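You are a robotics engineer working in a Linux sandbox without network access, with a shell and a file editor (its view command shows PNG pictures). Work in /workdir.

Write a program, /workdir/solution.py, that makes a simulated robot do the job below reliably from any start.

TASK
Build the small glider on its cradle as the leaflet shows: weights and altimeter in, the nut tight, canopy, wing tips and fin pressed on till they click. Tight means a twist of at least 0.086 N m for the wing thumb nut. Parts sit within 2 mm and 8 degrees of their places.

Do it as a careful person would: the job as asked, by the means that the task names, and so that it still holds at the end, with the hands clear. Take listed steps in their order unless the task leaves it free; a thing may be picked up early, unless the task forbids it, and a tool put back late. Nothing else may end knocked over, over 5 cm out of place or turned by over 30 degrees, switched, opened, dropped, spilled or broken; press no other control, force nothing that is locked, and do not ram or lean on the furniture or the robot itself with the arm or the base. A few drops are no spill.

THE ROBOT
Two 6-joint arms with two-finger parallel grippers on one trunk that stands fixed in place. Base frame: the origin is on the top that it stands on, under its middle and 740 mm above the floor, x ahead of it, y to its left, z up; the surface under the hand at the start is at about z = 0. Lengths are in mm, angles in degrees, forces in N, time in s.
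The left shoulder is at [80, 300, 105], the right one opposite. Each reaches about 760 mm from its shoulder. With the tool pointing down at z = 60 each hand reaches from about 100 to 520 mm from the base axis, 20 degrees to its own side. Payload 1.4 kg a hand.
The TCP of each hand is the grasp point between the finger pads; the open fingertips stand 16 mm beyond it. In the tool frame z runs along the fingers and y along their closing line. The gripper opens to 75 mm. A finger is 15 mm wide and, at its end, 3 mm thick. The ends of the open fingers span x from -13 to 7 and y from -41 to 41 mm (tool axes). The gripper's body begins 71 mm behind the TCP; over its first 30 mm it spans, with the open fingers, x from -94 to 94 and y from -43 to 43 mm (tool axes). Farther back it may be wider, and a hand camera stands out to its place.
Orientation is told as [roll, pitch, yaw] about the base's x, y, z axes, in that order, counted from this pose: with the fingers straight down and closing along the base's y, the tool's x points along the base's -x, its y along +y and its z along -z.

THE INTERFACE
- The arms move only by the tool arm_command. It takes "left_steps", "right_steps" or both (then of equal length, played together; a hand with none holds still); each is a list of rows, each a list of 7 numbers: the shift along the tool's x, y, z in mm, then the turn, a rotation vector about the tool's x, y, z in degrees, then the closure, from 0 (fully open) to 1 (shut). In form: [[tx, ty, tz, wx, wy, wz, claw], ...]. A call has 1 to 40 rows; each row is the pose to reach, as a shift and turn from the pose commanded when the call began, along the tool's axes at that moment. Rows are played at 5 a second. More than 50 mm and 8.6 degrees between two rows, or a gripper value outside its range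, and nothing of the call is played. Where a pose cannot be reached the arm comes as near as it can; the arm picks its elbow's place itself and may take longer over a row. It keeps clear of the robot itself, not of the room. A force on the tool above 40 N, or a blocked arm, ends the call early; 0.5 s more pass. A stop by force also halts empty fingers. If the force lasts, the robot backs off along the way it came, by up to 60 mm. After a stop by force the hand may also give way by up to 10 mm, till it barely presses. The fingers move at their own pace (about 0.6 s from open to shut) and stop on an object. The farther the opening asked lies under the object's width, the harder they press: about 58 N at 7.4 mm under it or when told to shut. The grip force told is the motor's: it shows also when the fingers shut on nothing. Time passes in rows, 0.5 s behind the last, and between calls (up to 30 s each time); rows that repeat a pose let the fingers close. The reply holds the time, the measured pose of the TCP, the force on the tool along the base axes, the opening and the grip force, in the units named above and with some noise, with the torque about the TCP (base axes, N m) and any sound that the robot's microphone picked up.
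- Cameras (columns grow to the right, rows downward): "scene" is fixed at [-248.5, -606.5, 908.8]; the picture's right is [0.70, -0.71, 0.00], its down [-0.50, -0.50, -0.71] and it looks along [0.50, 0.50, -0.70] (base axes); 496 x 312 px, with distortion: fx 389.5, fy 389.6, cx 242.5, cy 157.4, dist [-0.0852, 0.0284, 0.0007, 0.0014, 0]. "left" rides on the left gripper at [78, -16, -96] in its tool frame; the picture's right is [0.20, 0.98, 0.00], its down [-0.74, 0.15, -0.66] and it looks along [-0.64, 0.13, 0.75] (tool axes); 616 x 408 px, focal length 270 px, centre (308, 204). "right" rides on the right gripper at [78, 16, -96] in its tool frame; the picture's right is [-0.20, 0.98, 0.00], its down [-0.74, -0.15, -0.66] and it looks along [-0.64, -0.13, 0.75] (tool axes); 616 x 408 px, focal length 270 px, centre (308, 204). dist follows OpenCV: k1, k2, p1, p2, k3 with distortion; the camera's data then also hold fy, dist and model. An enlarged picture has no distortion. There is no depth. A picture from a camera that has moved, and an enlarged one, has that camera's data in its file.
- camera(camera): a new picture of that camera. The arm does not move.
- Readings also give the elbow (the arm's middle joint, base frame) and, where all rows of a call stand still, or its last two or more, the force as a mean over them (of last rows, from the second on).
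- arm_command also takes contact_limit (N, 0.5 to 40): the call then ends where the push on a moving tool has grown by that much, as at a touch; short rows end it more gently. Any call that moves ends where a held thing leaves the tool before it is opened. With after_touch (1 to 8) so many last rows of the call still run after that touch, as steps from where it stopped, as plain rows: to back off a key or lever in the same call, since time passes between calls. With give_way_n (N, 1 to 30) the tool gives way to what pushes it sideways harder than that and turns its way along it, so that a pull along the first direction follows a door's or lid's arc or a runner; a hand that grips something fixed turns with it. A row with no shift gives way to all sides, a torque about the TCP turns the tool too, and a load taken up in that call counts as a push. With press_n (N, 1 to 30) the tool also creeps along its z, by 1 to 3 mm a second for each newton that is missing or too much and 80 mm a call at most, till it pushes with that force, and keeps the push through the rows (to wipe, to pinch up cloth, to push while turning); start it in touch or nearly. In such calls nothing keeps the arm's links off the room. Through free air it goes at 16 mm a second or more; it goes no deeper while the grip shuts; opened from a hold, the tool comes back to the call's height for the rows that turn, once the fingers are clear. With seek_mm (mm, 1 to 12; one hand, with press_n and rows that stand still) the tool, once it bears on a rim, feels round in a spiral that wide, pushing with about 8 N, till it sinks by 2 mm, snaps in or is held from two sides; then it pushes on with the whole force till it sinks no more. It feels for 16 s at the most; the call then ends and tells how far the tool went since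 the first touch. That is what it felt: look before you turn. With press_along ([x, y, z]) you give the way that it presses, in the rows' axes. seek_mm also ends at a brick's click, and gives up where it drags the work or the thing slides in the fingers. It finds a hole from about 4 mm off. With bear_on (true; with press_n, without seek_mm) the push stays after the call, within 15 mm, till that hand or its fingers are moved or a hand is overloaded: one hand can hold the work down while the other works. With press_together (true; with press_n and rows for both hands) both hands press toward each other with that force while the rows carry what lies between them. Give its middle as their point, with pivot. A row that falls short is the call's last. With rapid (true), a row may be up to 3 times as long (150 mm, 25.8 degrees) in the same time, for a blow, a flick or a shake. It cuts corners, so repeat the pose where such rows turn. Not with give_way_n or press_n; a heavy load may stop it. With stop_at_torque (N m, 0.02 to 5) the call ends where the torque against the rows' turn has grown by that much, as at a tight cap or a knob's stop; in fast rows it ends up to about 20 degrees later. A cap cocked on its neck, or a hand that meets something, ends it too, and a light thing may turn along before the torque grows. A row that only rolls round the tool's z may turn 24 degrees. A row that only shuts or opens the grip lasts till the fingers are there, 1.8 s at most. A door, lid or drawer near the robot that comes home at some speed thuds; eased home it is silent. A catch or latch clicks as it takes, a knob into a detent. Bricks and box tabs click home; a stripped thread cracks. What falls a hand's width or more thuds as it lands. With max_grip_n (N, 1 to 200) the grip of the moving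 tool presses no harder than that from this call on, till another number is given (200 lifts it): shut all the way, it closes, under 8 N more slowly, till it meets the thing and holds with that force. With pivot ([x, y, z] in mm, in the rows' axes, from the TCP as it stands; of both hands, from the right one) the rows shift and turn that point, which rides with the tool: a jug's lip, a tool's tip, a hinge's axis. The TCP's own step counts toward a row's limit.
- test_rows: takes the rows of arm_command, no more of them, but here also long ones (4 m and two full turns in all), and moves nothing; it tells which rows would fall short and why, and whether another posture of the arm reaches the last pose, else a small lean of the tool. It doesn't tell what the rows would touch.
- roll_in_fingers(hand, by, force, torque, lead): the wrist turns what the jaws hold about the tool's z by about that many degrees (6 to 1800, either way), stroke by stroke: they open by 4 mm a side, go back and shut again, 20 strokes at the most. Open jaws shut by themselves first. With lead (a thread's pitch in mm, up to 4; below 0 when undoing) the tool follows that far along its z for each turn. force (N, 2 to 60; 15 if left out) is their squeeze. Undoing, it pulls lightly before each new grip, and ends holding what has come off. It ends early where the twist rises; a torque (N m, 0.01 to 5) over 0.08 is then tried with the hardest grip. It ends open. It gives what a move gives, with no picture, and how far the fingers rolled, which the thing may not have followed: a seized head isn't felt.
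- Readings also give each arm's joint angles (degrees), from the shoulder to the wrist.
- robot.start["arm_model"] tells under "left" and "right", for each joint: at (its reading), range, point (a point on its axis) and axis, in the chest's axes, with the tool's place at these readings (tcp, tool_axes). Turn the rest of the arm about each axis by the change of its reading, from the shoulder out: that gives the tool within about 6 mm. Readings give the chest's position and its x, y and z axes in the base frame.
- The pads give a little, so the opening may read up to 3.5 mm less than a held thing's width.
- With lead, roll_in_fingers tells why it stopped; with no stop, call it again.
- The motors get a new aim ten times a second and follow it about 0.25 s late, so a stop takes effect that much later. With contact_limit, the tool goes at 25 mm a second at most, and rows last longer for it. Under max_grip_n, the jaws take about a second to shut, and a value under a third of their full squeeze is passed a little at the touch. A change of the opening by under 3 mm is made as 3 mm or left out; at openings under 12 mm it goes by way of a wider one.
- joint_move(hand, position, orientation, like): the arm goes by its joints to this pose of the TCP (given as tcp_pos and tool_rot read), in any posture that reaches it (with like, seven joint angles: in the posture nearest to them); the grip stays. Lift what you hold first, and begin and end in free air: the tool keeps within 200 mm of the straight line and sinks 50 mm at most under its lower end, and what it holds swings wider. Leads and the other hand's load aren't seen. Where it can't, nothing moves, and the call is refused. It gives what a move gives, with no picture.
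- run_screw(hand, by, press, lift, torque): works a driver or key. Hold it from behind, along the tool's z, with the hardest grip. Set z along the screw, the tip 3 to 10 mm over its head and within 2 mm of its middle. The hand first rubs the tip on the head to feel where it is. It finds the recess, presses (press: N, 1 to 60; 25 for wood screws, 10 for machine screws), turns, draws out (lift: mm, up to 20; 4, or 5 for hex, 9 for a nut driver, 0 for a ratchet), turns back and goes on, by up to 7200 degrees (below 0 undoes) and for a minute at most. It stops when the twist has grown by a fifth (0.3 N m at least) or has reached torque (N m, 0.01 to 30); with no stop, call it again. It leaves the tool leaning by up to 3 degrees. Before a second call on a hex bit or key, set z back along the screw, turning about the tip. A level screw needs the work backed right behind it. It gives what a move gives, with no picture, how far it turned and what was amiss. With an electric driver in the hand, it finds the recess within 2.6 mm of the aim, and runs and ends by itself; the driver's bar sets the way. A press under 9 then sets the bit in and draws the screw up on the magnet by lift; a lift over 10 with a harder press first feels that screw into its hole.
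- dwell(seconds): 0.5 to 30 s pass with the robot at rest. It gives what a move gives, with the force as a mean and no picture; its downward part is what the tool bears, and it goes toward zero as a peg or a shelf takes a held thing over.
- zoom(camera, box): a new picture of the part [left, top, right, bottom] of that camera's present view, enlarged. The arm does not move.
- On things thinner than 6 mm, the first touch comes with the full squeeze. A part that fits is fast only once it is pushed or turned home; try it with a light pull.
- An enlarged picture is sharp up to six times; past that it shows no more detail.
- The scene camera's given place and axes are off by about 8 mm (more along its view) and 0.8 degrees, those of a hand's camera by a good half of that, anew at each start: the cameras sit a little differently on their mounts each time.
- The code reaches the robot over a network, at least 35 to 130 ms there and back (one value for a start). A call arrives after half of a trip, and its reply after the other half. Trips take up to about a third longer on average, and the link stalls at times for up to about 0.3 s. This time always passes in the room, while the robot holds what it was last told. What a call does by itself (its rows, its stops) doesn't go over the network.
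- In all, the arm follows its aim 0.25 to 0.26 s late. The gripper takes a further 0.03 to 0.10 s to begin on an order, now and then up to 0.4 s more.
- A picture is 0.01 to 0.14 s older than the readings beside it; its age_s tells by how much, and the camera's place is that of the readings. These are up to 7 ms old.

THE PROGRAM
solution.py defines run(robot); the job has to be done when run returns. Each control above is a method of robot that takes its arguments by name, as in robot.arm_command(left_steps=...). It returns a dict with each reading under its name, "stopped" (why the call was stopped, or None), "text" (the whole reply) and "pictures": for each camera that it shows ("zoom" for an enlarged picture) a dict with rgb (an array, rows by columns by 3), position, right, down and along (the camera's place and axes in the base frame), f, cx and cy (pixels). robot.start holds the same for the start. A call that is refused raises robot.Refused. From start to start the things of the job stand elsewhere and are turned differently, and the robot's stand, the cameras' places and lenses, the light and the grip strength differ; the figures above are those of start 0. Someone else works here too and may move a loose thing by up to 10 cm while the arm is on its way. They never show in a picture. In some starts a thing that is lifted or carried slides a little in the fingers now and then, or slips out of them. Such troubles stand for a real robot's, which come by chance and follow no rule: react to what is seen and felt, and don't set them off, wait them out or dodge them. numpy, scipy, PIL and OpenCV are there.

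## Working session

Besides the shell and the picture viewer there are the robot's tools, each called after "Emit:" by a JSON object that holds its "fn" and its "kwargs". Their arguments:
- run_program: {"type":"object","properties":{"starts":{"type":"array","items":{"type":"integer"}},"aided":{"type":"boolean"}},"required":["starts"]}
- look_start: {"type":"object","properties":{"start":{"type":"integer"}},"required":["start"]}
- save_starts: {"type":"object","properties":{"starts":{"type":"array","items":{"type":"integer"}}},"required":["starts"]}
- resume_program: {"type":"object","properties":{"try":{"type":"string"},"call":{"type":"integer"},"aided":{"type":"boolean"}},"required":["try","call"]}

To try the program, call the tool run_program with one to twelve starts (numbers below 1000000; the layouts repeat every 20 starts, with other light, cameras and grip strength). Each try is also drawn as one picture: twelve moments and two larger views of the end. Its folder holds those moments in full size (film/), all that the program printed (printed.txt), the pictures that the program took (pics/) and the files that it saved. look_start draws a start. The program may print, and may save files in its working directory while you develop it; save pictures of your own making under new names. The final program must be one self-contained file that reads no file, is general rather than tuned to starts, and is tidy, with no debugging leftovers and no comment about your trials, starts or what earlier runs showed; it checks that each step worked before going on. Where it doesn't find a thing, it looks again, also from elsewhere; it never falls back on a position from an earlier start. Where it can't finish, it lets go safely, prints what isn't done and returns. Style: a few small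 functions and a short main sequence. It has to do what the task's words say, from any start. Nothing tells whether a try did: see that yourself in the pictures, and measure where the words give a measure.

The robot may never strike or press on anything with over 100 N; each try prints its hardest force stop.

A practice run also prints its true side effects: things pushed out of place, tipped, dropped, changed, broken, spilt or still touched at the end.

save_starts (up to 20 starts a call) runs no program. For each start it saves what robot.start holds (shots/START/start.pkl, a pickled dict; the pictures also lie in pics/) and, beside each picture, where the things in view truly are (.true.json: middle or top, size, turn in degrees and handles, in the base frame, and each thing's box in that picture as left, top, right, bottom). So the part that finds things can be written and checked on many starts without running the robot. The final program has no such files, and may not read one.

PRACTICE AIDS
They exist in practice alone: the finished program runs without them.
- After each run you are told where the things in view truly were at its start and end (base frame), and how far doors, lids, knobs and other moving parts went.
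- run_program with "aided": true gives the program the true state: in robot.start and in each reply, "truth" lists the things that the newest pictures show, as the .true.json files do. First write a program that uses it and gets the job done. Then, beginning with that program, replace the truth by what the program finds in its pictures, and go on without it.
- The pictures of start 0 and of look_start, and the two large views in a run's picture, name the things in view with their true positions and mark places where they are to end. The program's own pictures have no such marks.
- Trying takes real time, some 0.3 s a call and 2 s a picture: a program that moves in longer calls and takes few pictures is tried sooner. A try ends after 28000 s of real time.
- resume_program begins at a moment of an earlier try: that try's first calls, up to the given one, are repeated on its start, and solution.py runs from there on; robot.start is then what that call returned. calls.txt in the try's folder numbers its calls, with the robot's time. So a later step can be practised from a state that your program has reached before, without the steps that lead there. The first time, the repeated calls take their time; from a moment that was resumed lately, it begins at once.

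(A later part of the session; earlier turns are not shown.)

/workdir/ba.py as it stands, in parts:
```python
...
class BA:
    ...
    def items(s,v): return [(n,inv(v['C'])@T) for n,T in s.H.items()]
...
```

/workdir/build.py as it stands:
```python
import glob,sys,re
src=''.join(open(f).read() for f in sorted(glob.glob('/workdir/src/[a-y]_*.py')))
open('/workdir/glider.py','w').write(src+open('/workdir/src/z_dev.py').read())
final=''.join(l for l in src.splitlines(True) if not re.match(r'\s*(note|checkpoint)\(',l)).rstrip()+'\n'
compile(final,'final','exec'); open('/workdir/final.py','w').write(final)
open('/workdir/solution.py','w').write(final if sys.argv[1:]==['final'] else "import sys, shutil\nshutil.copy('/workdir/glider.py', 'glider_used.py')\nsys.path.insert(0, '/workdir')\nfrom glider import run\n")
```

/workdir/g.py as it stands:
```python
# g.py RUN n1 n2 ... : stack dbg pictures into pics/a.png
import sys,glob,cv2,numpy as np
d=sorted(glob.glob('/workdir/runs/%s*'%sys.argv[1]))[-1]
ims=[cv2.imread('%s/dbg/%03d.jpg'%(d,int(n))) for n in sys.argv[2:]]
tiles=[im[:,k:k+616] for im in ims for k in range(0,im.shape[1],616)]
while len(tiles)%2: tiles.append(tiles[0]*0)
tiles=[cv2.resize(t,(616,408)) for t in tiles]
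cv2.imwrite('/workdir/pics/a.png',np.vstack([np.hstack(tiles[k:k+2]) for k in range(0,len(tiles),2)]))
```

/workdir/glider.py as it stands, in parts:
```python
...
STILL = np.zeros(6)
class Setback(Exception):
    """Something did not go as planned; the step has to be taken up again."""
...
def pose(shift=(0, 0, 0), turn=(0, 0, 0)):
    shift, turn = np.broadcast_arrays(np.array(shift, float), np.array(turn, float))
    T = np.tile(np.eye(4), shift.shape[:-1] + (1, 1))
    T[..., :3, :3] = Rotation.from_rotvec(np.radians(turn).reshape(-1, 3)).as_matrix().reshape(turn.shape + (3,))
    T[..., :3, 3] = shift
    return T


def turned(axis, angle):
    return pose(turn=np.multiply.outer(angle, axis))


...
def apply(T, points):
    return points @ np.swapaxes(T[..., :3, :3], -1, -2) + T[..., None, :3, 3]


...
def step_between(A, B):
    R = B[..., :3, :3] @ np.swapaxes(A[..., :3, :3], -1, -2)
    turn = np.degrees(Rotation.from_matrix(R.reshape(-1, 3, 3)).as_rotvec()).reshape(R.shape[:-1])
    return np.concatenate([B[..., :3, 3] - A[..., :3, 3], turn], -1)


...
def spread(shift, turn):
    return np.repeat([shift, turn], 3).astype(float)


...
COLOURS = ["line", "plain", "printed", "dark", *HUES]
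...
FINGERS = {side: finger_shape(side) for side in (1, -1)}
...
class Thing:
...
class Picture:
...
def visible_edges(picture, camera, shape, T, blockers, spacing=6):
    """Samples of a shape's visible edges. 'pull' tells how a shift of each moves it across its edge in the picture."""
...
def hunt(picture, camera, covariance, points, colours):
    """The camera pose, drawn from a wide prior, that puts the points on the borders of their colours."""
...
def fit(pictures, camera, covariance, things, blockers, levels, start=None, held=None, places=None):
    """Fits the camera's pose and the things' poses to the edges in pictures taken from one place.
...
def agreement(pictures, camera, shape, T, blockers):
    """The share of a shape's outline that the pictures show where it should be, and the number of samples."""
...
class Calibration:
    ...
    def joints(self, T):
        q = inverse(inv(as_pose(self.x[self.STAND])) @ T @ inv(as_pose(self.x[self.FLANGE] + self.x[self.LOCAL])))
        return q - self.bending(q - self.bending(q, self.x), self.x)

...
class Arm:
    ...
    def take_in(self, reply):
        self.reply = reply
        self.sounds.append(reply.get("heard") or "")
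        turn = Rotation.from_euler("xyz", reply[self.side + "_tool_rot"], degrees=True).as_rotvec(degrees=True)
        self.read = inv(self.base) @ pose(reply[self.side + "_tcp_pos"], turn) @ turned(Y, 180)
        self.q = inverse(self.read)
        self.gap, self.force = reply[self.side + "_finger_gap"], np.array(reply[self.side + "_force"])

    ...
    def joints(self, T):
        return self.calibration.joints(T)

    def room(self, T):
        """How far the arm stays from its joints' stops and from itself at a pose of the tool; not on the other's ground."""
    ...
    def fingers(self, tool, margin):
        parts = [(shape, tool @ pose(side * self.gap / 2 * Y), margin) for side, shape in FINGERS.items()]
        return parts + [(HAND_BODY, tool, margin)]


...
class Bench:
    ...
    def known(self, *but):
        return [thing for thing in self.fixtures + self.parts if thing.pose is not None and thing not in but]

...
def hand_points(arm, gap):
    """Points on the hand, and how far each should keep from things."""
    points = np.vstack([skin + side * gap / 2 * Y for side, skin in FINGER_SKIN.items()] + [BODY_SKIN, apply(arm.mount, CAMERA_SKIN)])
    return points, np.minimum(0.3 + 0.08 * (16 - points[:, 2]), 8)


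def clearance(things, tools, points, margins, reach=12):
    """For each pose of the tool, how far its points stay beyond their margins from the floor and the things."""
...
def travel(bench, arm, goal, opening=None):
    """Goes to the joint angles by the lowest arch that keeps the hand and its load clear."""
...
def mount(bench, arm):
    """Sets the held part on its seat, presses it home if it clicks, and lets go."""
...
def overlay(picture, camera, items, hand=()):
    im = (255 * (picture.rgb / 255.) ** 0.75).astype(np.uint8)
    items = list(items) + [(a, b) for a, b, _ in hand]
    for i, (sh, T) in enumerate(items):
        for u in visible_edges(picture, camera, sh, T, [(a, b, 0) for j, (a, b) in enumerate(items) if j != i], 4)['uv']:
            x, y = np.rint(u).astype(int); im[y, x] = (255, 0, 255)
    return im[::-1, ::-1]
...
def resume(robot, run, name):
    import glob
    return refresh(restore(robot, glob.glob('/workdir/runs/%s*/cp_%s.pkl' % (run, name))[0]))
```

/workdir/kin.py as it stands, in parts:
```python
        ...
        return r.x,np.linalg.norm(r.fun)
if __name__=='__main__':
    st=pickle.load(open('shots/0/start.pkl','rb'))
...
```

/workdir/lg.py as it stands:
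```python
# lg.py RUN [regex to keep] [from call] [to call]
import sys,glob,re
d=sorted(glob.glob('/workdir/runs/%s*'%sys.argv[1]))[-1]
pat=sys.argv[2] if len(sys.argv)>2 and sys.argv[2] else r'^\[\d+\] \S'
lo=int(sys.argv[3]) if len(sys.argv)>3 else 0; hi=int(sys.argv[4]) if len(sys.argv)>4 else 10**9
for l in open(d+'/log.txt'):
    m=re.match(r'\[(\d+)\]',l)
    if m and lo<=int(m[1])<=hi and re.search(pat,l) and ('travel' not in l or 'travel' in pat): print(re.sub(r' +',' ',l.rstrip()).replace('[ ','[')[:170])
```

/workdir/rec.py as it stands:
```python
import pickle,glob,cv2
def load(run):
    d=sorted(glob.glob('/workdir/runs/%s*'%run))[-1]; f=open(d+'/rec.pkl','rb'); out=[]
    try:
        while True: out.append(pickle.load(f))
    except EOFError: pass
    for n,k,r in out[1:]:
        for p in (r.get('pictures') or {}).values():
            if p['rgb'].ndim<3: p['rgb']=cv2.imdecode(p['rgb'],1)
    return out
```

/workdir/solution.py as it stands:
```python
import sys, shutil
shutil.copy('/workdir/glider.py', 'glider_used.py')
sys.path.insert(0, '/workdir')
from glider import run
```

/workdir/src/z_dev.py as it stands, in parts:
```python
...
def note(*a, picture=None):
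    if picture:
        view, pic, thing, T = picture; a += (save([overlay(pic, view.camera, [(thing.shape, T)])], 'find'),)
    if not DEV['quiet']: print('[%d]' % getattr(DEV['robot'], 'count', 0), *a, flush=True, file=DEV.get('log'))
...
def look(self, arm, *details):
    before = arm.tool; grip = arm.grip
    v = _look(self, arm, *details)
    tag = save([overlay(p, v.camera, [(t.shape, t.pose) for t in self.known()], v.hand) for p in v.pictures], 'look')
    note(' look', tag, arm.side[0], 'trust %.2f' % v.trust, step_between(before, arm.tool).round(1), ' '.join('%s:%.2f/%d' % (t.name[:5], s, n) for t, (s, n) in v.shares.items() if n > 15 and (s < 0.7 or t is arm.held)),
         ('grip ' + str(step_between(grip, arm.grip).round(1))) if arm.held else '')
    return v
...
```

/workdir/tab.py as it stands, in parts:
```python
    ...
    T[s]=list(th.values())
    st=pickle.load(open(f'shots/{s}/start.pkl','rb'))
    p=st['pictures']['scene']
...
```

```bash
cd /workdir; python lg.py 034_start30 'insert|grip \[.*(True|False)|seat|SETB|plan|slide' 0 330 | cut -c1-130; python lg.py 034_start30 '.' 108 160 | cut -c1-140
```

```text
[50] plan front weight 0.1 0.0 0.0 0.1 0.1 0
[62] grip [-0.14 0.08 0.37 -0.09 0.03 0.02] True
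[63] seat [(np.float64(0.0), 0)]
[76] slide? 0.53 0.54 1 [-0.6 0.2 0.7 0.1 0.4 0. ]
[76] slide? 0.53 0.0 0 [0.3 -0.1 -2.1 0.6 2.1 -0. ]
[76] insert [-0.27 0.33 6.99 0.56 0.18 -0.33]
[81] seated [-0.05 0.05 1.59 0.31 -0.2 0.01] None
[81] plan rear weight 0.1 0.0 0.0 0.1 0.1 0
[92] grip [-0.38 0.15 -1.83 -0.24 -0.38 -0.02] True
[93] seat [(np.float64(0.1), 0)]
[106] slide? 0.54 0.63 4 [-0.7 0.2 0.3 0.3 0.9 0. ]
[106] slide? 0.54 0.66 2 [1. -0.3 -1.8 0.2 0.6 -0. ]
[106] insert [-0.37 0.1 9.2 0.39 -0.02 0.03]
[124] slide? 0.54 0.54 4 [-0.7 0.2 0.7 0.1 0.4 0. ]
[124] slide? 0.54 0.54 2 [1.1 -0.3 -0.8 -0.2 -1. -0. ]
[124] insert [-0.7 -0.03 9.22 0.33 0.27 0.2 ]
[144] slide? 0.53 0.53 4 [-0.5 0.1 0.9 -0. -0.2 -0. ]
[144] slide? 0.53 0.54 2 [1.1 -0.3 -1.1 -0.2 -0.7 -0. ]
[144] insert [-1.03 0.64 9.13 -0.11 0.05 -0.03]
[168] slide? 0.54 0.54 4 [-0.5 0.1 0.7 0. 0. 0. ]
[168] slide? 0.54 0.54 2 [1.3 -0.3 -1. -0.3 -1.1 -0. ]
[168] insert [-1.12 0.81 9.07 0.22 0.13 0.25]
[185] insert [1.83 -1.25 17.2 0.21 0.1 -0.09]
[204] slide? 0.53 0.53 4 [-0.3 0.1 0.9 -0.1 -0.5 0. ]
[204] slide? 0.53 0.53 2 [1.1 -0.3 -1.2 -0.1 -0.3 0. ]
[204] insert [-1.1 0.84 9.08 0.22 -0.21 -0.16]
[205] SETBACK rear weight it does not go in
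[207] seat [(np.float64(0.0), 0)]
[220] slide? 0.54 0.53 5 [-0.5 0.1 0.7 0. -0. 0. ]
[220] slide? 0.54 0.27 2 [0.5 -0.1 -2.5 0.7 2.5 -0. ]
[220] insert [-0.52 0.73 9. 0.5 -0.25 0.11]
[240] slide? 0.54 0.53 4 [-0.7 0.2 0.9 0.1 0.2 -0. ]
[240] slide? 0.54 0.53 2 [1.1 -0.3 -1. -0.2 -0.7 -0. ]
[240] insert [-0.27 0.31 9.01 0.09 -0.01 0.24]
[266] slide? 0.54 0.53 4 [-0.8 0.2 1. 0.1 0.2 0. ]
[266] slide? 0.54 0.54 2 [1.4 -0.4 -0.8 -0.4 -1.5 -0. ]
[266] insert [-0.99 0.27 8.92 0.05 0.23 0.03]
[284] slide? 0.53 0.54 4 [-0.8 0.2 0.7 0.2 0.5 0. ]
[284] slide? 0.53 0.29 2 [0.5 -0.1 -2.4 0.7 2.4 -0. ]
[284] insert [-0.44 0.03 9.16 0.35 -0.06 0. ]
[300] insert [2.09 -1.51 17. 0.23 0.32 0.18]
[314] slide? 0.53 0.53 4 [-0.3 0.1 0.8 -0.1 -0.3 -0. ]
[314] slide? 0.53 0.53 3 [0.9 -0.3 -0.7 -0.2 -0.8 -0. ]
[314] insert [-1.22 0.86 9.26 0.25 0.22 -0.02]
[315] SETBACK rear weight it does not go in
[317] seat [(np.float64(0.0), 0)]
[109] look #36 r trust 0.96 [1.1 0.2 -1.2 -0.1 -0.1 -0.1] rear :0.94/43 grip [-0. -0. 0. 0. 0. 0.]
[109] hover 0 [3.36 1. -0.02 0.72 -2.2 -0.09] above -0.1 lead [-0.06 0. 0.41 -0.41 -0.14 -0.14]
[110] hover 1 [-0.24 0.22 -0. -0.27 0.57 -0.22] above -5.7 lead [-0.05 -0.26 0.18 -0.16 -0.14 -0.04]
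[111] hover 2 [0.83 -0.21 -0.01 -0.34 0.19 -0.11] above -2.9 lead [-0.04 -0.26 -0.02 -0.01 -0.05 0.01]
[113] look #37 r trust 0.96 [-0.2 -0.9 0.1 -0.1 0.1 -0. ] rear :0.97/42 grip [0. -0. -0. -0. -0. -0.]
[113] hover 0 [1.21 0.81 -0.01 -0.28 0.05 -0.07] above -2.8 lead [-0.04 0. -0.02 -0.01 -0.05 0.01]
[114] hover 1 [0.03 -0.01 -0.01 -0.02 -0.01 -0.08] above -1.1 lead [-0.04 0. -0.02 -0.01 -0.04 0.04]
[116] look #38 r trust 0.96 [-0.2 -0. 0.3 0. -0. 0. ] rear :0.97/42 grip [0. 0. -0. 0. 0. -0.]
[116] hover 0 [0.27 -0.01 -0.01 0.02 -0.15 -0.06] above -0.7 lead [-0.04 0. -0.02 -0.01 -0.04 0.04]
[116] dip above 9.3 [-0.6 -0.5 -9.3 -0.6 1.1 -0.1] [1.5 0.1 0.3] [-0.03 -0.17 -0.02 -0.01 -0.03 0.09]
[117] dip above 2.1 [0.9 0.2 -2.1 0. -0.4 -0. ] [-0.8 0.5 1.4] [0.04 0.94 -0.11 -0.03 0.11 0.17]
[118] dip above 0.1 [1.2 -0.2 -0.1 0.2 -0.9 -0. ] [-1.4 -0.2 0.7] [-0.04 0.85 -0.02 -0.06 0.14 0.08]
[118] sink above 8.1 push 0.0 [1.2 -0.2 -8.1 0.2 -0.9 -0. ] [-1.4 -0.2 0.7] [-0.04 0.85 -0.02 -0.06 0.14 0.08]
[119] sink above 4.3 push 0.0 [1.1 -0.3 -4.3 0. -0.7 -0. ] [1.4 1. 5.1] [0.01 -0.09 1.04 -1.37 0.27 0.14]
[120] sink above 4.1 push 0.0 [1.1 -0.4 -4.1 -0.2 -0.1 -0.2] [0.2 0.8 4.5] [-0.06 0.66 0.5 -0.87 0.18 0.16]
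[121] sink above 3.4 push 2.5 [0.8 0.3 -3.4 -0.1 -0.2 0. ] [-0.5 0. 4.4] [0.09 0.92 0.66 -1.07 0.61 0.11]
[122] sink above 3.1 push 5.0 [1.1 -0. -3.1 -0. -0.1 -0.3] [-0.4 -0.3 7.3] [-0.1 1.38 1.13 -1.66 0.9 0.21]
[124] slide? 0.54 0.54 4 [-0.7 0.2 0.7 0.1 0.4 0. ]
[124] slide? 0.54 0.54 2 [1.1 -0.3 -0.8 -0.2 -1. -0. ]
[124] look #39 r trust 0.96 [-0.5 0.4 0.9 0.2 0.1 -0. ] grip [0. 0. 0. 0. 0. 0.]
[124] insert [-0.7 -0.03 9.22 0.33 0.27 0.2 ]
[127] look #40 r trust 0.96 [0.3 0.1 -1.3 -0.2 -0.1 0. ] rear :0.97/41 grip [0. -0. 0. -0. -0. -0.]
[127] hover 0 [1.1 1.3 -0.02 1.11 -2.59 -0.25] above 2.0 lead [-0.04 0. -0.02 -0.01 -0.04 0.04]
[128] hover 1 [1.05 0.23 -0.01 0.09 0.13 0.02] above -3.7 lead [-0.09 -0.19 -0.14 0.02 -0.1 -0.02]
[129] hover 2 [-0.73 -1.1 -0.01 -0.24 0.05 -0.08] above -1.7 lead [-0.1 -0.19 -0.1 0.08 -0.02 0. ]
[130] hover 3 [0.81 2.11 -0.02 0.18 -0.15 0.02] above -0.7 lead [-0. -0.19 -0.17 0.01 -0.06 0.09]
[131] hover 4 [0.59 -0.51 -0.02 0.03 -0.12 0.12] above -0.5 lead [-0.05 -0.19 -0.15 -0.04 -0.05 0. ]
[133] look #41 r trust 0.96 [-0.1 -0.4 0.3 -0. 0. -0.1] rear :0.97/42 grip [-0. 0. 0. -0. -0. 0.]
[133] hover 0 [0.63 -0.1 -0.02 0.02 -0.17 0.22] above -0.2 lead [-0.05 0. -0.15 -0.04 -0.05 0. ]
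[134] hover 1 [-0.62 -0.66 -0.02 -0.13 0.2 -0.09] above -0.4 lead [-0.07 0. -0.16 0.05 -0.04 0.02]
[135] hover 2 [-0.22 0.03 -0.02 0.06 -0.15 0.01] above 0.7 lead [-0.05 0. -0.08 -0.02 -0.03 0.03]
[137] look #42 r trust 0.96 [-0. -0.1 -0. -0. 0. -0. ] rear :0.98/43 grip [-0. -0. -0. 0. -0. 0.]
[137] hover 0 [-0.18 0.16 -0.02 0.1 -0.18 0.01] above 0.7 lead [-0.05 0. -0.08 -0.02 -0.03 0.03]
[137] dip above 10.8 [-1.3 -0.5 -10.8 -0.7 1.4 -0. ] [-0.4 -0.2 -0.8] [-0.03 0.05 0.04 -0.11 -0.02 0.04]
[138] dip above -0.1 [0.4 0.4 0.1 0.3 -0.7 0. ] [0.2 -0.2 0.3] [-0.03 0.53 -0.15 0.07 0.02 0.04]
[138] sink above 7.9 push 0.0 [0.4 0.4 -7.9 0.3 -0.7 0. ] [0.2 -0.2 0.3] [-0.03 0.53 -0.15 0.07 0.02 0.04]
[139] sink above 4.0 push 0.0 [0.2 -0.1 -4. 0.3 -0.3 -0.2] [0.1 0.7 3.4] [-0.19 0.07 0.87 -1.12 -0.18 0.07]
[140] sink above 3.8 push 0.0 [0.3 -0.4 -3.8 0.2 -0.2 -0.2] [1. 0.4 3.3] [-0.21 0.16 0.95 -1.22 -0.11 0.06]
[141] sink above 3.5 push 2.5 [0.1 -0.1 -3.5 0.1 -0.1 -0.1] [0.9 0.1 5.9] [-0.13 0.7 0.96 -1.3 0.32 0.02]
[142] sink above 3.2 push 5.0 [-0.5 0.7 -3.2 0.3 -0.1 0.1] [-0.3 -0.1 7.6] [0. 1.14 1.36 -1.79 0.6 -0.05]
[144] slide? 0.53 0.53 4 [-0.5 0.1 0.9 -0. -0.2 -0. ]
[144] slide? 0.53 0.54 2 [1.1 -0.3 -1.1 -0.2 -0.7 -0. ]
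[144] look #43 r trust 0.96 [-0.4 0.7 0.8 0.1 -0. 0.1] grip [0. 0. 0. 0. 0. 0.]
[144] insert [-1.03 0.64 9.13 -0.11 0.05 -0.03]
[147] look #44 r trust 0.96 [0.9 -0.3 -1. -0. -0.1 -0.1] rear :1.00/39 grip [-0. 0. 0.1 0. 0. -0. ]
[147] hover 0 [1.06 0.28 -0.03 1.48 -2.64 -0.14] above 3.1 lead [-0.05 0. -0.08 -0.02 -0.03 0.03]
[148] hover 1 [-1.1 0.46 -0.01 -0.13 -0.01 0.05] above -1.7 lead [0.05 0. -0.04 0. 0.02 0.11]
[149] hover 2 [0.43 -0.38 -0.01 0.05 -0. -0.06] above -1.9 lead [-0. 0. -0.04 -0.01 0. 0.08]
[151] look #45 r trust 0.96 [-0.4 -0. -0.1 -0.1 0.1 -0. ] rear :0.97/42 grip [-0. -0. -0. -0. 0.1 0. ]
[151] hover 0 [0.97 -0.33 -0.01 0.09 -0.23 -0.05] above -1.9 lead [-0. 0. -0.04 -0.01 0. 0.08]
[152] hover 1 [-0.5 -0.28 -0.01 0.05 0.28 0.03] above -3.0 lead [-0.05 -0.2 -0.07 0.07 -0.07 0.02]
[154] look #46 r trust 0.95 [-0.3 0.5 0.1 -0. -0.1 0.2] rear :0.98/40 grip [0. 0. 0. 0. -0. 0.]
[154] hover 0 [-0.14 -0.82 -0.01 0.07 0.37 -0.11] above -2.9 lead [-0.05 0. -0.07 0.07 -0.07 0.02]
[155] hover 1 [-0.07 0.99 -0.01 -0. 0.17 0.1 ] above -2.3 lead [0.01 0. -0.17 0.13 -0.1 0.04]
[156] hover 2 [-0.19 -0.13 -0.02 0.05 -0.11 -0.1 ] above -0.8 lead [0. 0. -0.09 0.08 -0.1 0.07]
[158] look #47 r trust 0.95 [0.5 -1.1 0.1 0. 0. -0.2] rear :0.98/40 grip [-0. -0. 0. 0. -0. -0.]
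[158] hover 0 [-0.72 1.06 -0.02 0.05 -0.1 0.16] above -0.8 lead [0. 0. -0.09 0.08 -0.1 0.07]
[159] hover 1 [0.86 -0.52 -0.02 -0.04 -0.33 0.07] above -0.4 lead [-0.01 0. -0.04 -0.02 -0.02 0.03]
[160] hover 2 [-0.31 -0.36 -0.02 -0.1 -0.13 -0.14] above -0.5 lead [0.01 0. 0.03 -0.05 0.04 0.1 ]
[160] dip above 9.6 [-1.2 -0.9 -9.6 -0.8 1.2 -0.2] [-0.4 0.4 -0.8] [0.04 -0.21 0.14 -0.09 0.14 0.21]
```

```bash
cd /workdir; python lg.py 034_start30 '.' 62 107 | grep -v hover | cut -c1-140; python g.py 034_start30 38 39
```

```text
[62] look #25 r trust 0.90 [0.5 0.2 0.4 0.1 -0.1 0. ]
[62] grip [-0.14 0.08 0.37 -0.09 0.03 0.02] True
[63] CHECKPOINT p0_0
[63] seat [(np.float64(0.0), 0)]
[66] look #26 r trust 0.94 [-0.3 1. 0.6 -0.1 0.3 0.2] front:0.91/51 grip [-0.1 -0. 0.1 0.1 0.1 -0. ]
[69] look #27 r trust 0.94 [-0.1 -0.6 -0.1 -0. 0.1 -0.2] front:0.99/49 grip [-0. -0. 0. -0.1 -0. -0. ]
[69] dip above 6.8 [-0.2 -0.4 -6.8 -0.8 0.8 -0. ] [1.5 0.3 0.8] [-0.17 -0.7 0.27 -0.19 -0. 0.05]
[70] dip above -2.0 [1.9 0.3 2. 0.1 -1. -0.1] [-1. -0.2 -0.2] [-0.25 0.18 0.01 0.01 0.03 0.08]
[70] sink above 6.0 push 0.0 [1.9 0.3 -6. 0.1 -1. -0.1] [-1. -0.2 -0.2] [-0.25 0.18 0.01 0.01 0.03 0.08]
[71] sink above 1.8 push 0.0 [1. -0.3 -1.8 0.1 -0.4 -0. ] [2.7 0.4 2.7] [-0.2 0.15 0.77 -0.92 0.04 -0.08]
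[72] sink above 1.7 push 0.0 [0.5 0.5 -1.7 -0.2 -0.2 0.2] [-1.9 -0.5 2.9] [0.16 0.5 0.36 -0.53 0.28 0.07]
[73] sink above 1.4 push 2.5 [0.5 0.7 -1.4 -0.1 -0.1 0.2] [0.4 -0.2 5.1] [0.12 0.93 0.68 -0.92 0.61 0.02]
[74] sink above 1.2 push 5.0 [0.7 0.2 -1.2 -0.2 -0.1 0.1] [1.8 -0.5 8.4] [0.04 1.39 0.96 -1.25 1.15 0.03]
[76] slide? 0.53 0.54 1 [-0.6 0.2 0.7 0.1 0.4 0. ]
[76] slide? 0.53 0.0 0 [0.3 -0.1 -2.1 0.6 2.1 -0. ]
[76] look #28 r trust 0.94 [0.3 0.1 0.5 0.2 0. -0.2] grip [0. 0. 0. 0. 0. 0.]
[76] insert [-0.27 0.33 6.99 0.56 0.18 -0.33]
[76] CHECKPOINT in0
[81] look #29 r trust 0.93 [0. 0.6 -0.5 -0.1 -0.3 0.2]
[81] CHECKPOINT p0_1
[81] seated [-0.05 0.05 1.59 0.31 -0.2 0.01] None
[81] CHECKPOINT p0_2
[81] plan rear weight 0.1 0.0 0.0 0.1 0.1 0
[84] look #30 r trust 0.94 [0.8 -0.6 -0.3 -0.1 0. -0.3]
[87] look #31 r trust 0.95 [-0.6 -0.1 -0.2 -0. 0. 0.3]
[88] dip above 8.1 [-1.7 -2.3 -8.1 -1.9 1.2 0.1] [-0.2 -0.7 0.6] [0.04 0.53 0.32 -0.37 -0.13 -0.14]
[89] dip above -1.5 [-0. 0.8 1.5 0.2 -0.1 0. ] [-0.9 -0.3 0.6] [0.02 0.3 -0.01 -0.03 -0.12 -0.08]
[90] gap 10.8 12
[92] look #32 r trust 0.86 [0.3 0.2 -0.1 0.1 -0.1 -0. ] wing:0.69/37
[92] grip [-0.38 0.15 -1.83 -0.24 -0.38 -0.02] True
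[93] CHECKPOINT p1_0
[93] seat [(np.float64(0.1), 0)]
[96] look #33 r trust 0.96 [-0.2 0.7 0.7 0. 0.1 0.1] rear :0.99/43 grip [-0.1 -0.1 0.2 0.3 0. 0. ]
[99] look #34 r trust 0.96 [-0.1 -0.5 -0.5 -0. 0. -0.1] rear :0.97/42 grip [-0. -0. 0. -0.1 -0. 0. ]
[99] dip above 8.3 [-0.9 -0.4 -8.3 -0.5 1. 0. ] [1.1 0.3 0.7] [-0.15 -0.58 0.66 -0.61 -0.21 -0.17]
[100] dip above -0.7 [0.6 -0.3 0.7 0. -0.5 -0. ] [-0.6 0.4 0.1] [-0.19 0.68 0.22 -0.11 -0.05 -0.11]
[100] sink above 7.3 push 0.0 [0.6 -0.3 -7.3 0. -0.5 -0. ] [-0.6 0.4 0.1] [-0.19 0.68 0.22 -0.11 -0.05 -0.11]
[101] sink above 3.8 push 0.0 [0.5 -0.6 -3.8 -0.4 -0.2 -0.3] [1.5 0.1 4.5] [0.05 0.44 0.99 -1.15 0.32 0.3 ]
[102] sink above 3.7 push 0.0 [0.8 -0.8 -3.7 -0.3 -0.2 -0.1] [-1. 0. 4.6] [-0.03 0.46 1.03 -1.25 0.23 0.02]
[103] sink above 3.3 push 2.5 [0.6 -0.5 -3.3 -0.2 0.1 -0.1] [-1.3 -0.9 5.5] [-0.09 1.07 1.04 -1.32 0.49 -0.04]
[104] sink above 2.9 push 5.0 [0.2 0.3 -2.9 -0.2 0.1 -0. ] [1.2 0. 9.8] [0.09 1.52 1.37 -1.74 0.93 0.03]
[106] slide? 0.54 0.63 4 [-0.7 0.2 0.3 0.3 0.9 0. ]
[106] slide? 0.54 0.66 2 [1. -0.3 -1.8 0.2 0.6 -0. ]
[106] look #35 r trust 0.96 [-0.1 0.3 1. 0.1 -0. 0. ] grip [0. 0. 0. 0. 0. 0.]
[106] insert [-0.37 0.1 9.2 0.39 -0.02 0.03]
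```

View /workdir/pics/a.png

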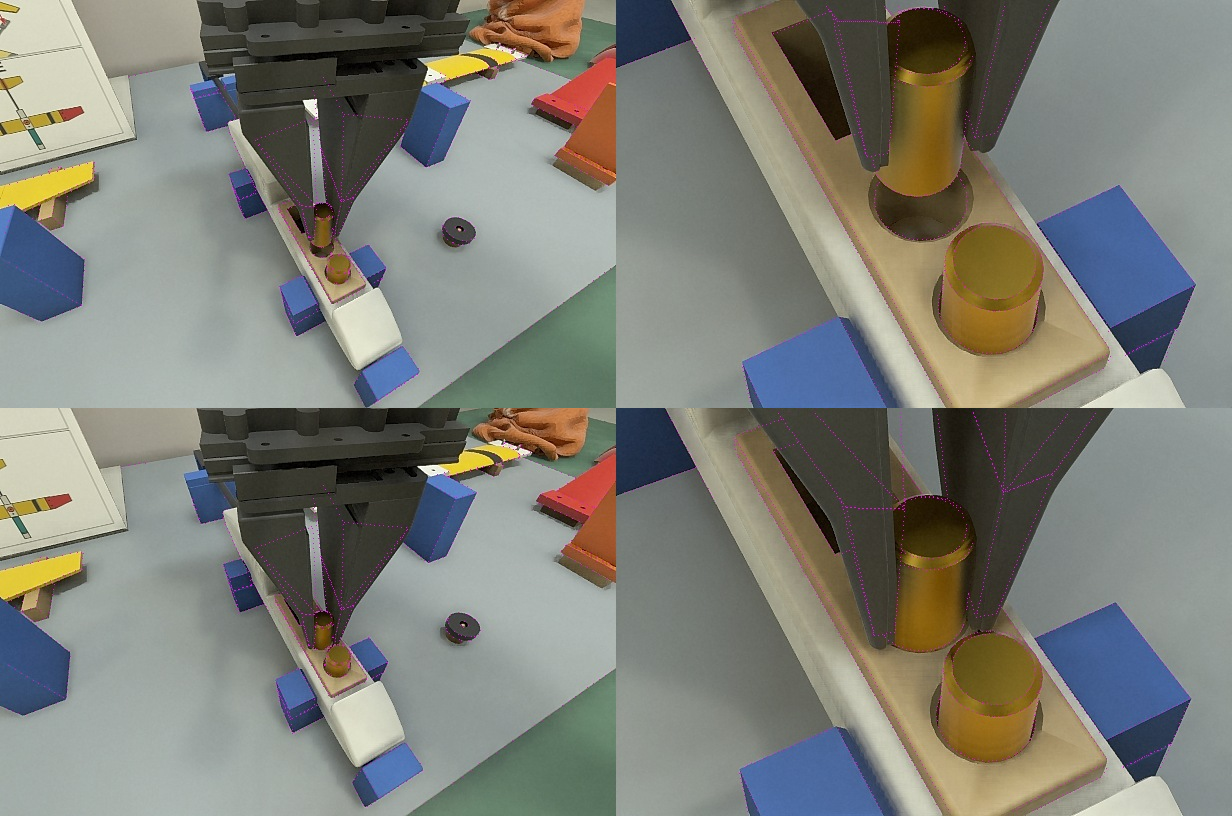

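```bash
cd /workdir; ls -la runs/034_start30/*.pkl | head -20; cat > t.py <<'E'
from glider import *
class R: start={}
b=resume(R(),'034_start30','p1_0'); a=b.arms[1]
print(step_between(pose(),inv(a.grip)), apply(inv(a.grip),np.array([[0,0,16.]])))
print([ (apply(g.tool,np.array([[0,0,16.]])).round(1),g.cost) for g in a.held.grasps if g.cost<0.01])
print(a.held.pose, a.held.goal)
E
python t.py
```

```text
-rw-r--r-- 1 agent agent   852043 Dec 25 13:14 runs/034_start30/cp_in0.pkl
-rw-r--r-- 1 agent agent   852104 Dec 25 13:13 runs/034_start30/cp_p0_0.pkl
-rw-r--r-- 1 agent agent   842618 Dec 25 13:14 runs/034_start30/cp_p0_1.pkl
-rw-r--r-- 1 agent agent   842545 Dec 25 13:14 runs/034_start30/cp_p0_2.pkl
-rw-r--r-- 1 agent agent   852117 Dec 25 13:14 runs/034_start30/cp_p1_0.pkl
-rw-r--r-- 1 agent agent   851906 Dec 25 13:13 runs/034_start30/cp_ready.pkl
-rw-r--r-- 1 agent agent   852414 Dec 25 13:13 runs/034_start30/cp_survey.pkl
-rw-r--r-- 1 agent agent 19230916 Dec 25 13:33 runs/034_start30/rec.pkl
[  -0.66   -0.41   29.18   46.47 -173.58    0.51] [[-0.72 -0.52 13.18]]
[(array([[-0.6,  0. , 15. ]]), 0.0), (array([[ 0.6,  0. , 15. ]]), 0.0)]
[[   1.      0.     -0.01 -261.51]
 [  -0.      1.     -0.     43.98]
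 [   0.01    0.      1.      0.01]
 [   0.      0.      0.      1.  ]] [[   1.     -0.     -0.01 -119.38]
 [   0.      1.      0.01   -0.61]
 [   0.01   -0.01    1.     38.91]
 [   0.      0.      0.      1.  ]]
```

```bash
cd /workdir; cat > exp.py <<'E'
def experiment(bench):
    a=bench.arms[0]; r=bench.arms[1]; p=apply(r.tool,np.array([[0,0,16.]]))[0]
    note('tip',p)
    for lean in (50,62):
        T=pose(p+[-20,190,95])@turned(Z,-85)@turned(Y,180-lean-35)
        note(a.room(T),a.joints(T))
        if a.room(T)>2:
            travel(bench,a,a.joints(T)); bench.look(a,(p,50))
    raise SystemExit
E
cat >> src/z_dev.py <<'E'
if os.path.exists('/workdir/exp.py'): exec(open('/workdir/exp.py').read())
E
python build.py; cat > t.py <<'E'
from glider import *
class R: start={}
b=resume(R(),'034_start30','in0'); a,r=b.arms; p=apply(r.tool,np.array([[0,0,16.]]))[0]; print(p)
for dy,dz,lean in itertools.product((150,200),(40,70),(20,40,60)):
    T=pose(p+[-60,dy,dz])@turned(Z,-60)@turned(Y,180-lean); c=T@a.mount
    print(dy,dz,lean,a.room(T).round(),c[:3,3].round(),(inv(c)@np.r_[p,1]).round(), clearance(b.known(),T[None],*hand_points(a,75)))
E
python t.py
```

```text
[-138.31   -0.05   61.53]
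150 40 20 42.0 [-259.  234.  162.] [-52.  38. 275.   1.] [12.]
150 40 40 50.0 [-267.  247.  123.] [-45. -19. 280.   1.] [12.]
150 40 60 29.0 [-267.  247.   81.] [-35. -73. 267.   1.] [12.]
150 70 20 35.0 [-259.  234.  192.] [-50.  12. 289.   1.] [12.]
150 70 40 56.0 [-267.  247.  153.] [-41. -48. 286.   1.] [12.]
150 70 60 34.0 [-267.  247.  111.] [ -29. -103.  261.    1.] [12.]
200 40 20 42.0 [-259.  284.  162.] [-85.  55. 309.   1.] [12.]
200 40 40 40.0 [-267.  297.  123.] [-75. -16. 320.   1.] [12.]
200 40 60 22.0 [-267.  297.   81.] [-63. -85. 306.   1.] [12.]
200 70 20 35.0 [-259.  284.  192.] [-83.  29. 324.   1.] [12.]
200 70 40 43.0 [-267.  297.  153.] [-72. -45. 325.   1.] [12.]
200 70 60 29.0 [-267.  297.  111.] [ -58. -115.  301.    1.] [12.]
```

```bash
cd /workdir; cat > exp.py <<'E'
def experiment(bench):
    a=bench.arms[0]; r=bench.arms[1]; p=apply(r.tool,np.array([[0,0,16.]]))[0]
    for d,yaw in (([-40,110,35],-70),([20,120,35],-95)):
        T=pose(p+d)@turned(Z,yaw)@turned(Y,180-45)
        travel(bench,a,a.joints(T)); bench.look(a,(p,50))
    raise Setback('end')
E
echo "034_start30 in0 globals().update(leave=lambda b:0, get_ready=experiment)" > resume.txt; python build.py
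```

```text
(no output)
```

Emit:
{"fn": "resume_program", "kwargs": {"try": "034_start30", "call": 76}}

```text
start 30: the program ran to its end; ended at 102 s after 6 calls; force stops 0; side effects: rig pod is still touched; rig weight1 is still touched; picture: runs/035_start30/film.png
truly, at the start (base frame, mm): brass nose weight middle [150.0, -105.0, 13.0], turned -72.0 degrees; brass nose weight middle [213.0, -53.0, 22.0], turned -14.0 degrees; altimeter middle [410.0, 77.0, 22.0], turned -55.0 degrees; yellow wing middle [493.0, -415.0, 29.0], turned -90.0 degrees; black wing washer middle [278.0, -260.0, 22.0], turned -90.0 degrees; tailplane middle [473.0, 70.0, 25.0], turned -90.0 degrees; green wing tip middle [348.0, 222.0, 38.0], turned -90.0 degrees; red wing tip middle [348.0, -537.0, 38.0], turned -90.0 degrees; orange fin middle [281.0, -420.0, 53.0], turned -90.0 degrees; small glider leaflet middle [639.0, 165.0, 142.0], turned -90.0 degrees; red terry cloth middle [327.0, -747.0, 20.0], its own corners [[317.0, -721.0, 3.0], [431.0, -722.0, 3.0], [440.0, -750.0, 3.0], [245.0, -680.0, 3.0]], 26% lying open; white fuselage middle [413.0, -150.0, 65.0], turned -90.0 degrees; yellow polishing cloth middle [83.0, -899.0, 24.0], its own corners [[163.0, -875.0, 3.0], [142.0, -949.0, 10.0], [102.0, -955.0, 1.0], [57.0, -816.0, 2.0]], 22% lying open; grey sock middle [261.0, -920.0, 29.0], its own corners (two of the hem, then the upper outer ends) [[235.0, -956.0, 5.0], [290.0, -904.0, 9.0], [248.0, -885.0, 10.0], [293.0, -879.0, 10.0]], the middle of its top edge [259.0, -959.0, 35.0], 21% lying open; glider rigging board middle [473.0, -120.0, 37.0], turned -90.0 degrees; orange t-shirt middle [572.0, -740.0, 35.0], its own corners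 (two of the hem, then the upper outer ends) [[491.0, -735.0, 2.0], [567.0, -717.0, 1.0], [588.0, -838.0, 1.0], [511.0, -667.0, 3.0]], the middle of its top edge [664.0, -793.0, 2.0], 17% lying open
truly, at the end (base frame, mm): brass nose weight middle [150.0, -105.0, 13.0], turned -72.0 degrees; brass nose weight middle [276.0, -150.0, 59.0], turned -60.0 degrees; altimeter middle [410.0, 77.0, 22.0], turned -55.0 degrees; yellow wing middle [493.0, -415.0, 29.0], turned -90.0 degrees; black wing washer middle [278.0, -260.0, 22.0], turned -90.0 degrees; tailplane middle [473.0, 70.0, 25.0], turned -90.0 degrees; teal canopy middle [280.0, 64.0, 20.0], turned 165.0 degrees; green wing tip middle [348.0, 222.0, 38.0], turned -90.0 degrees; red wing tip middle [348.0, -537.0, 38.0], turned -90.0 degrees; orange fin middle [280.0, -420.0, 53.0], turned -90.0 degrees; white fuselage middle [413.0, -150.0, 65.0], turned -90.0 degrees; glider rigging board middle [473.0, -120.0, 37.0], turned -90.0 degrees; small glider leaflet middle [639.0, 165.0, 142.0], turned -90.0 degrees; wing building board middle [453.0, -190.0, -327.0], turned -90.0 degrees
end
Not done: front weight, rear weight, altimeter, canopy, wing, washer, nut, green wing tip, red wing tip, tailplane, fin
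real 11 s, cpu 1 s
```

```bash
cd /workdir; ls runs/035_start30/dbg; python g.py 035_start30 29 30
```

```text
029.jpg
030.jpg
```

View /workdir/pics/a.png

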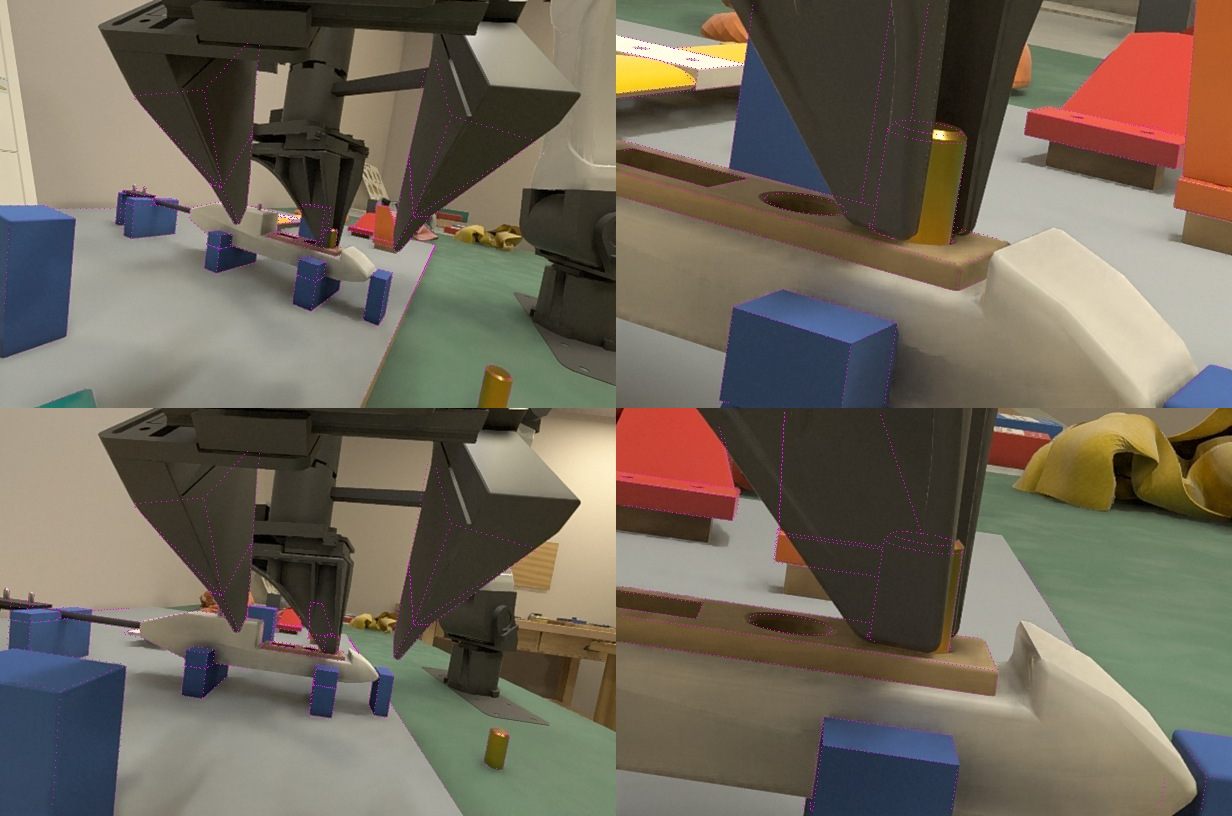

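```bash
cd /workdir; rm exp.py; : > resume.txt; python build.py; cat > t.py <<'E'
from glider import *
import rec, sys
ims=[]
for run in ('034_start30','034_start25'):
    data=rec.load(run); start=data[0]
    class R: pass
    R.start=start
    cp=pickle.load(open(f'runs/{run}/cp_survey.pkl','rb'))[0]
    for k,side in enumerate(('left','right')):
        arm=Arm(R,side,[]); m0=arm.mount.copy()
        print(run,side,'nominal',m0[:3,3].round(1),'fitted-nominal',step_between(m0,cp.arms[k].mount).round(2), 'f',start['pictures'][side]['f'], 'flange', cp.arms[k].calibration.x[16:22].round(1))
        n=0
        for name,kw,r in data[1:]:
            if name in('arm_command','joint_move'): arm.take_in(r)
            if name=='camera' and kw['camera']==side and n<3:
                n+=1; p=Picture(r['pictures'][side]); print('  gap',arm.gap)
                if run=='034_start30' and n!=2:
                    im=overlay(p,cp.arms[k].mount,[(s,T) for s,T,_ in arm.fingers(pose(),0)][:2]); ims.append(cv2.resize(im[0:280,110:500],None,fx=1.6,fy=1.6,interpolation=cv2.INTER_CUBIC))
cv2.imwrite('pics/a.png',np.vstack([np.hstack(ims[:2]),np.hstack(ims[2:])])[...,::-1])
E
python t.py
```

```text
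034_start30 left nominal [ 78.1 -16.1 -96.8] fitted-nominal [-1.46  5.39  4.93  0.39  0.53  0.51] f 270.0 flange [ 0.6 -0.9  0.1 -0.4 -0.  -0.1]
  gap 20.2
  gap 45.2
  gap 75.0
034_start30 right nominal [ 78.6  16.8 -95.3] fitted-nominal [ 1.34  6.1  -5.21 -0.75  0.58  0.05] f 270.0 flange [ 1.4  0.8 -0.9  0.4 -0.6 -0. ]
  gap 19.8
  gap 44.8
  gap 74.8
034_start25 left nominal [ 78.4 -16.3 -96.8] fitted-nominal [ 0.03  2.1  -8.17  0.69 -0.03  0.78] f 270.0 flange [ 0.9 -0.6 -0.8 -0.3 -0.3  0. ]
  gap 20.3
  gap 45.2
  gap 75.0
034_start25 right nominal [ 78.4  16.  -95.6] fitted-nominal [-4.79 -2.32  8.78 -0.69  0.26 -0.74] f 270.0 flange [ 0.2  1.4 -0.2  0.3 -0.1  0. ]
  gap 20.5
  gap 44.5
  gap 74.5
```

View /workdir/pics/a.png

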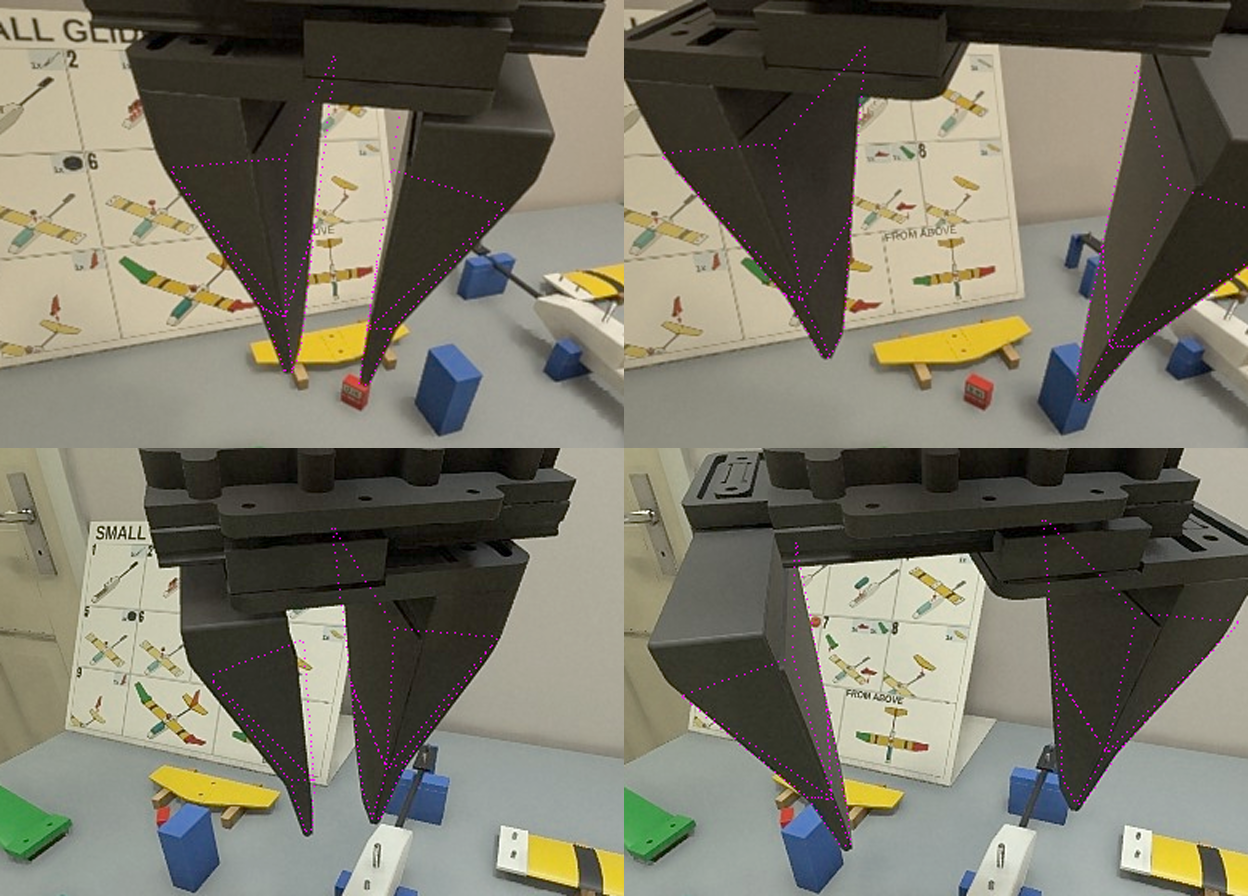

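```bash
cd /workdir; cat > mc.py <<'E'
from glider import *
import rec, sys, glider
def gather():
    sets=[]
    for run in ('034_start30','034_start25'):
        data=rec.load(run); start=data[0]
        class R: pass
        R.start=start
        for side in ('left','right'):
            arm=Arm(R,side,[]); pics=[]
            for name,kw,r in data[1:]:
                if name=='camera' and kw['camera']==side and len(pics)<3: pics.append((Picture(r['pictures'][side]),(20,45,75)[len(pics)]))
            sets.append((run+side,arm.mount.copy(),pics))
    for s in range(20):
        class R: start=pickle.load(open(f'shots/{s}/start.pkl','rb'))
        for side in ('left','right'):
            sets.append(('%d%s'%(s,side),Arm(R,side,[]).mount,[(Picture(R.start['pictures'][side]),75)]))
    return sets
def single(p,gap,m0,F=FINGERS):
    cov=np.diag(spread(5,0.4)**2)
    fingers=[Thing('f',sh,pose(side*gap/2*Y),STILL) for side,sh in F.items()]
    edges=[visible_edges(p,m0,t.shape,t.pose,[]) for t in fingers]
    pts=np.vstack([s['point'][s['rim']] for s in edges])
    st=hunt(p,m0,cov,pts,np.full(len(pts),COLOURS.index('dark')))
    m,c,_=fit([p],m0,cov,fingers,[],(1.5,1.0,0.5,0.3,0.3),st)
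    return m,np.mean([agreement([p],m,t.shape,t.pose,[])[0] for t in fingers])
def tip(m0,m): return (m0@inv(m)@[0,0,16,1])[:3]-[0,0,16]
if __name__=='__main__':
    out=[]
    for name,m0,pics in gather():
        for p,gap in pics:
            m,sh=single(p,gap,m0); out.append(step_between(m0,m))
            if len(pics)>1 or len(out)<24: print(name,gap,step_between(m0,m).round(1),'tip',tip(m0,m).round(1),round(sh,2))
    print(np.mean(out[12:],0),np.std(out[12:],0))
E
python mc.py
```

```text
034_start30left 20 [-3.9  5.8  5.9  0.4  0.7  0.5] tip [ 2.7 -4.3 -6.9] 0.72
034_start30left 45 [-2.7  4.2  5.7  0.2  0.5 -0.1] tip [ 1.7 -3.9 -6.5] 0.69
034_start30left 75 [-1.2  3.2  5.2 -0.   0.2 -0.4] tip [ 0.8 -3.8 -5.4] 0.68
034_start30right 20 [ 2.3  4.7 -9.5 -0.7  0.4 -0.8] tip [-2.9 -7.3  8.6] 0.69
034_start30right 45 [ 2.8  5.7 -8.2 -0.5  0.2 -0.3] tip [-3.1 -7.2  7.7] 0.8
034_start30right 75 [ 3.7  7.6 -8.9 -0.2 -0.   0.3] tip [-3.8 -7.6  8.8] 0.75
034_start25left 20 [-3.9  2.5 -5.3  0.6  0.5  0.9] tip [ 3.2 -0.   4.5] 0.69
034_start25left 45 [-0.8  1.  -8.3  0.5  0.   0.3] tip [0.9 0.5 8.2] 0.72
034_start25left 75 [ 0.3 -0.4 -9.1  0.3 -0.2 -0.1] tip [0.1 0.9 9.3] 0.75
034_start25right 20 [-5.9 -3.3  7.9 -0.8  0.3 -1.5] tip [ 5.7  0.  -8.4] 0.65
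034_start25right 45 [-5.2 -1.   8.2 -0.5  0.4 -0.2] tip [ 4.5 -0.1 -8.9] 0.7
034_start25right 75 [-4.6 -0.7  8.9 -0.4  0.2 -0.1] tip [ 4.4 -0.1 -9.2] 0.74
0left 75 [-5.1  5.9  5.2  0.2  0.1  0.1] tip [ 5.  -5.4 -5.4] 0.72
0right 75 [ 4.8 -2.8 -8.4  0.   0.2  0.1] tip [-5.2  3.   8.1] 0.72
1left 75 [ 1.6 -1.5  0.7  0.3 -0.  -0. ] tip [-1.5  2.  -0.8] 0.72
1right 75 [-5.5 -1.6 -3.  -0.3 -0.1  0.1] tip [5.6 1.  3. ] 0.7
2left 75 [ 1.9  0.5  0.5  0.4  0.3 -0.2] tip [-2.6  0.  -1.1] 0.7
2right 75 [-2.5 -2.4  0.1  0.1  0.3  0.1] tip [ 1.9  2.7 -0.4] 0.71
3left 75 [-0.4  0.9  3.2  0.8  0.4 -0.3] tip [-0.3  0.3 -3.9] 0.73
3right 75 [-2.2  1.8  1.  -0.6  0.2  0.1] tip [ 1.8 -2.8 -1.5] 0.72
4left 75 [ 0.2 -1.1 -4.5  0.1 -0.4 -0. ] tip [0.6 1.3 5. ] 0.75
4right 75 [-2.1 -1.1 -0.9 -0.5  0.1  0.6] tip [1.8 1.  0.7] 0.76
5left 75 [ 0.2 -2.2 -2.5  0.6 -0.  -0. ] tip [-0.2  3.4  2.3] 0.7
[-0.6  -0.12  0.24  0.01  0.22  0.08] [3.25 2.39 3.47 0.44 0.29 0.21]
```

```bash
cd /workdir; cat > t.py <<'E'
from mc import *
sets=gather(); ims=[]
for name,m0,pics in (sets[1],sets[2]):
  for p,gap in (pics[0],pics[2]):
    m,_=single(p,gap,m0)
    im=cv2.resize((255*(p.rgb/255.)**0.5).astype(np.uint8),None,fx=3,fy=3,interpolation=cv2.INTER_CUBIC)
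    for side,sh in FINGERS.items():
        s=visible_edges(p,m,sh,pose(side*gap/2*Y),[],3)
        for u,rim in zip(s['uv'],s['rim']):
            cv2.circle(im,tuple(np.rint((u+.5)*3-.5).astype(int).tolist()),1,(255,0,255) if rim else (0,200,0),-1)
    im=im[::-1,::-1]
    ims.append(im[100:800,150:1700] if gap==75 else im[100:800,500:1400])
cv2.imwrite('pics/a.png',cv2.resize(np.vstack([np.hstack(ims[:2]),np.hstack(ims[2:])]),None,fx=.75,fy=.75,interpolation=cv2.INTER_AREA)[...,::-1])
E
python t.py
```

```text
(no output)
```

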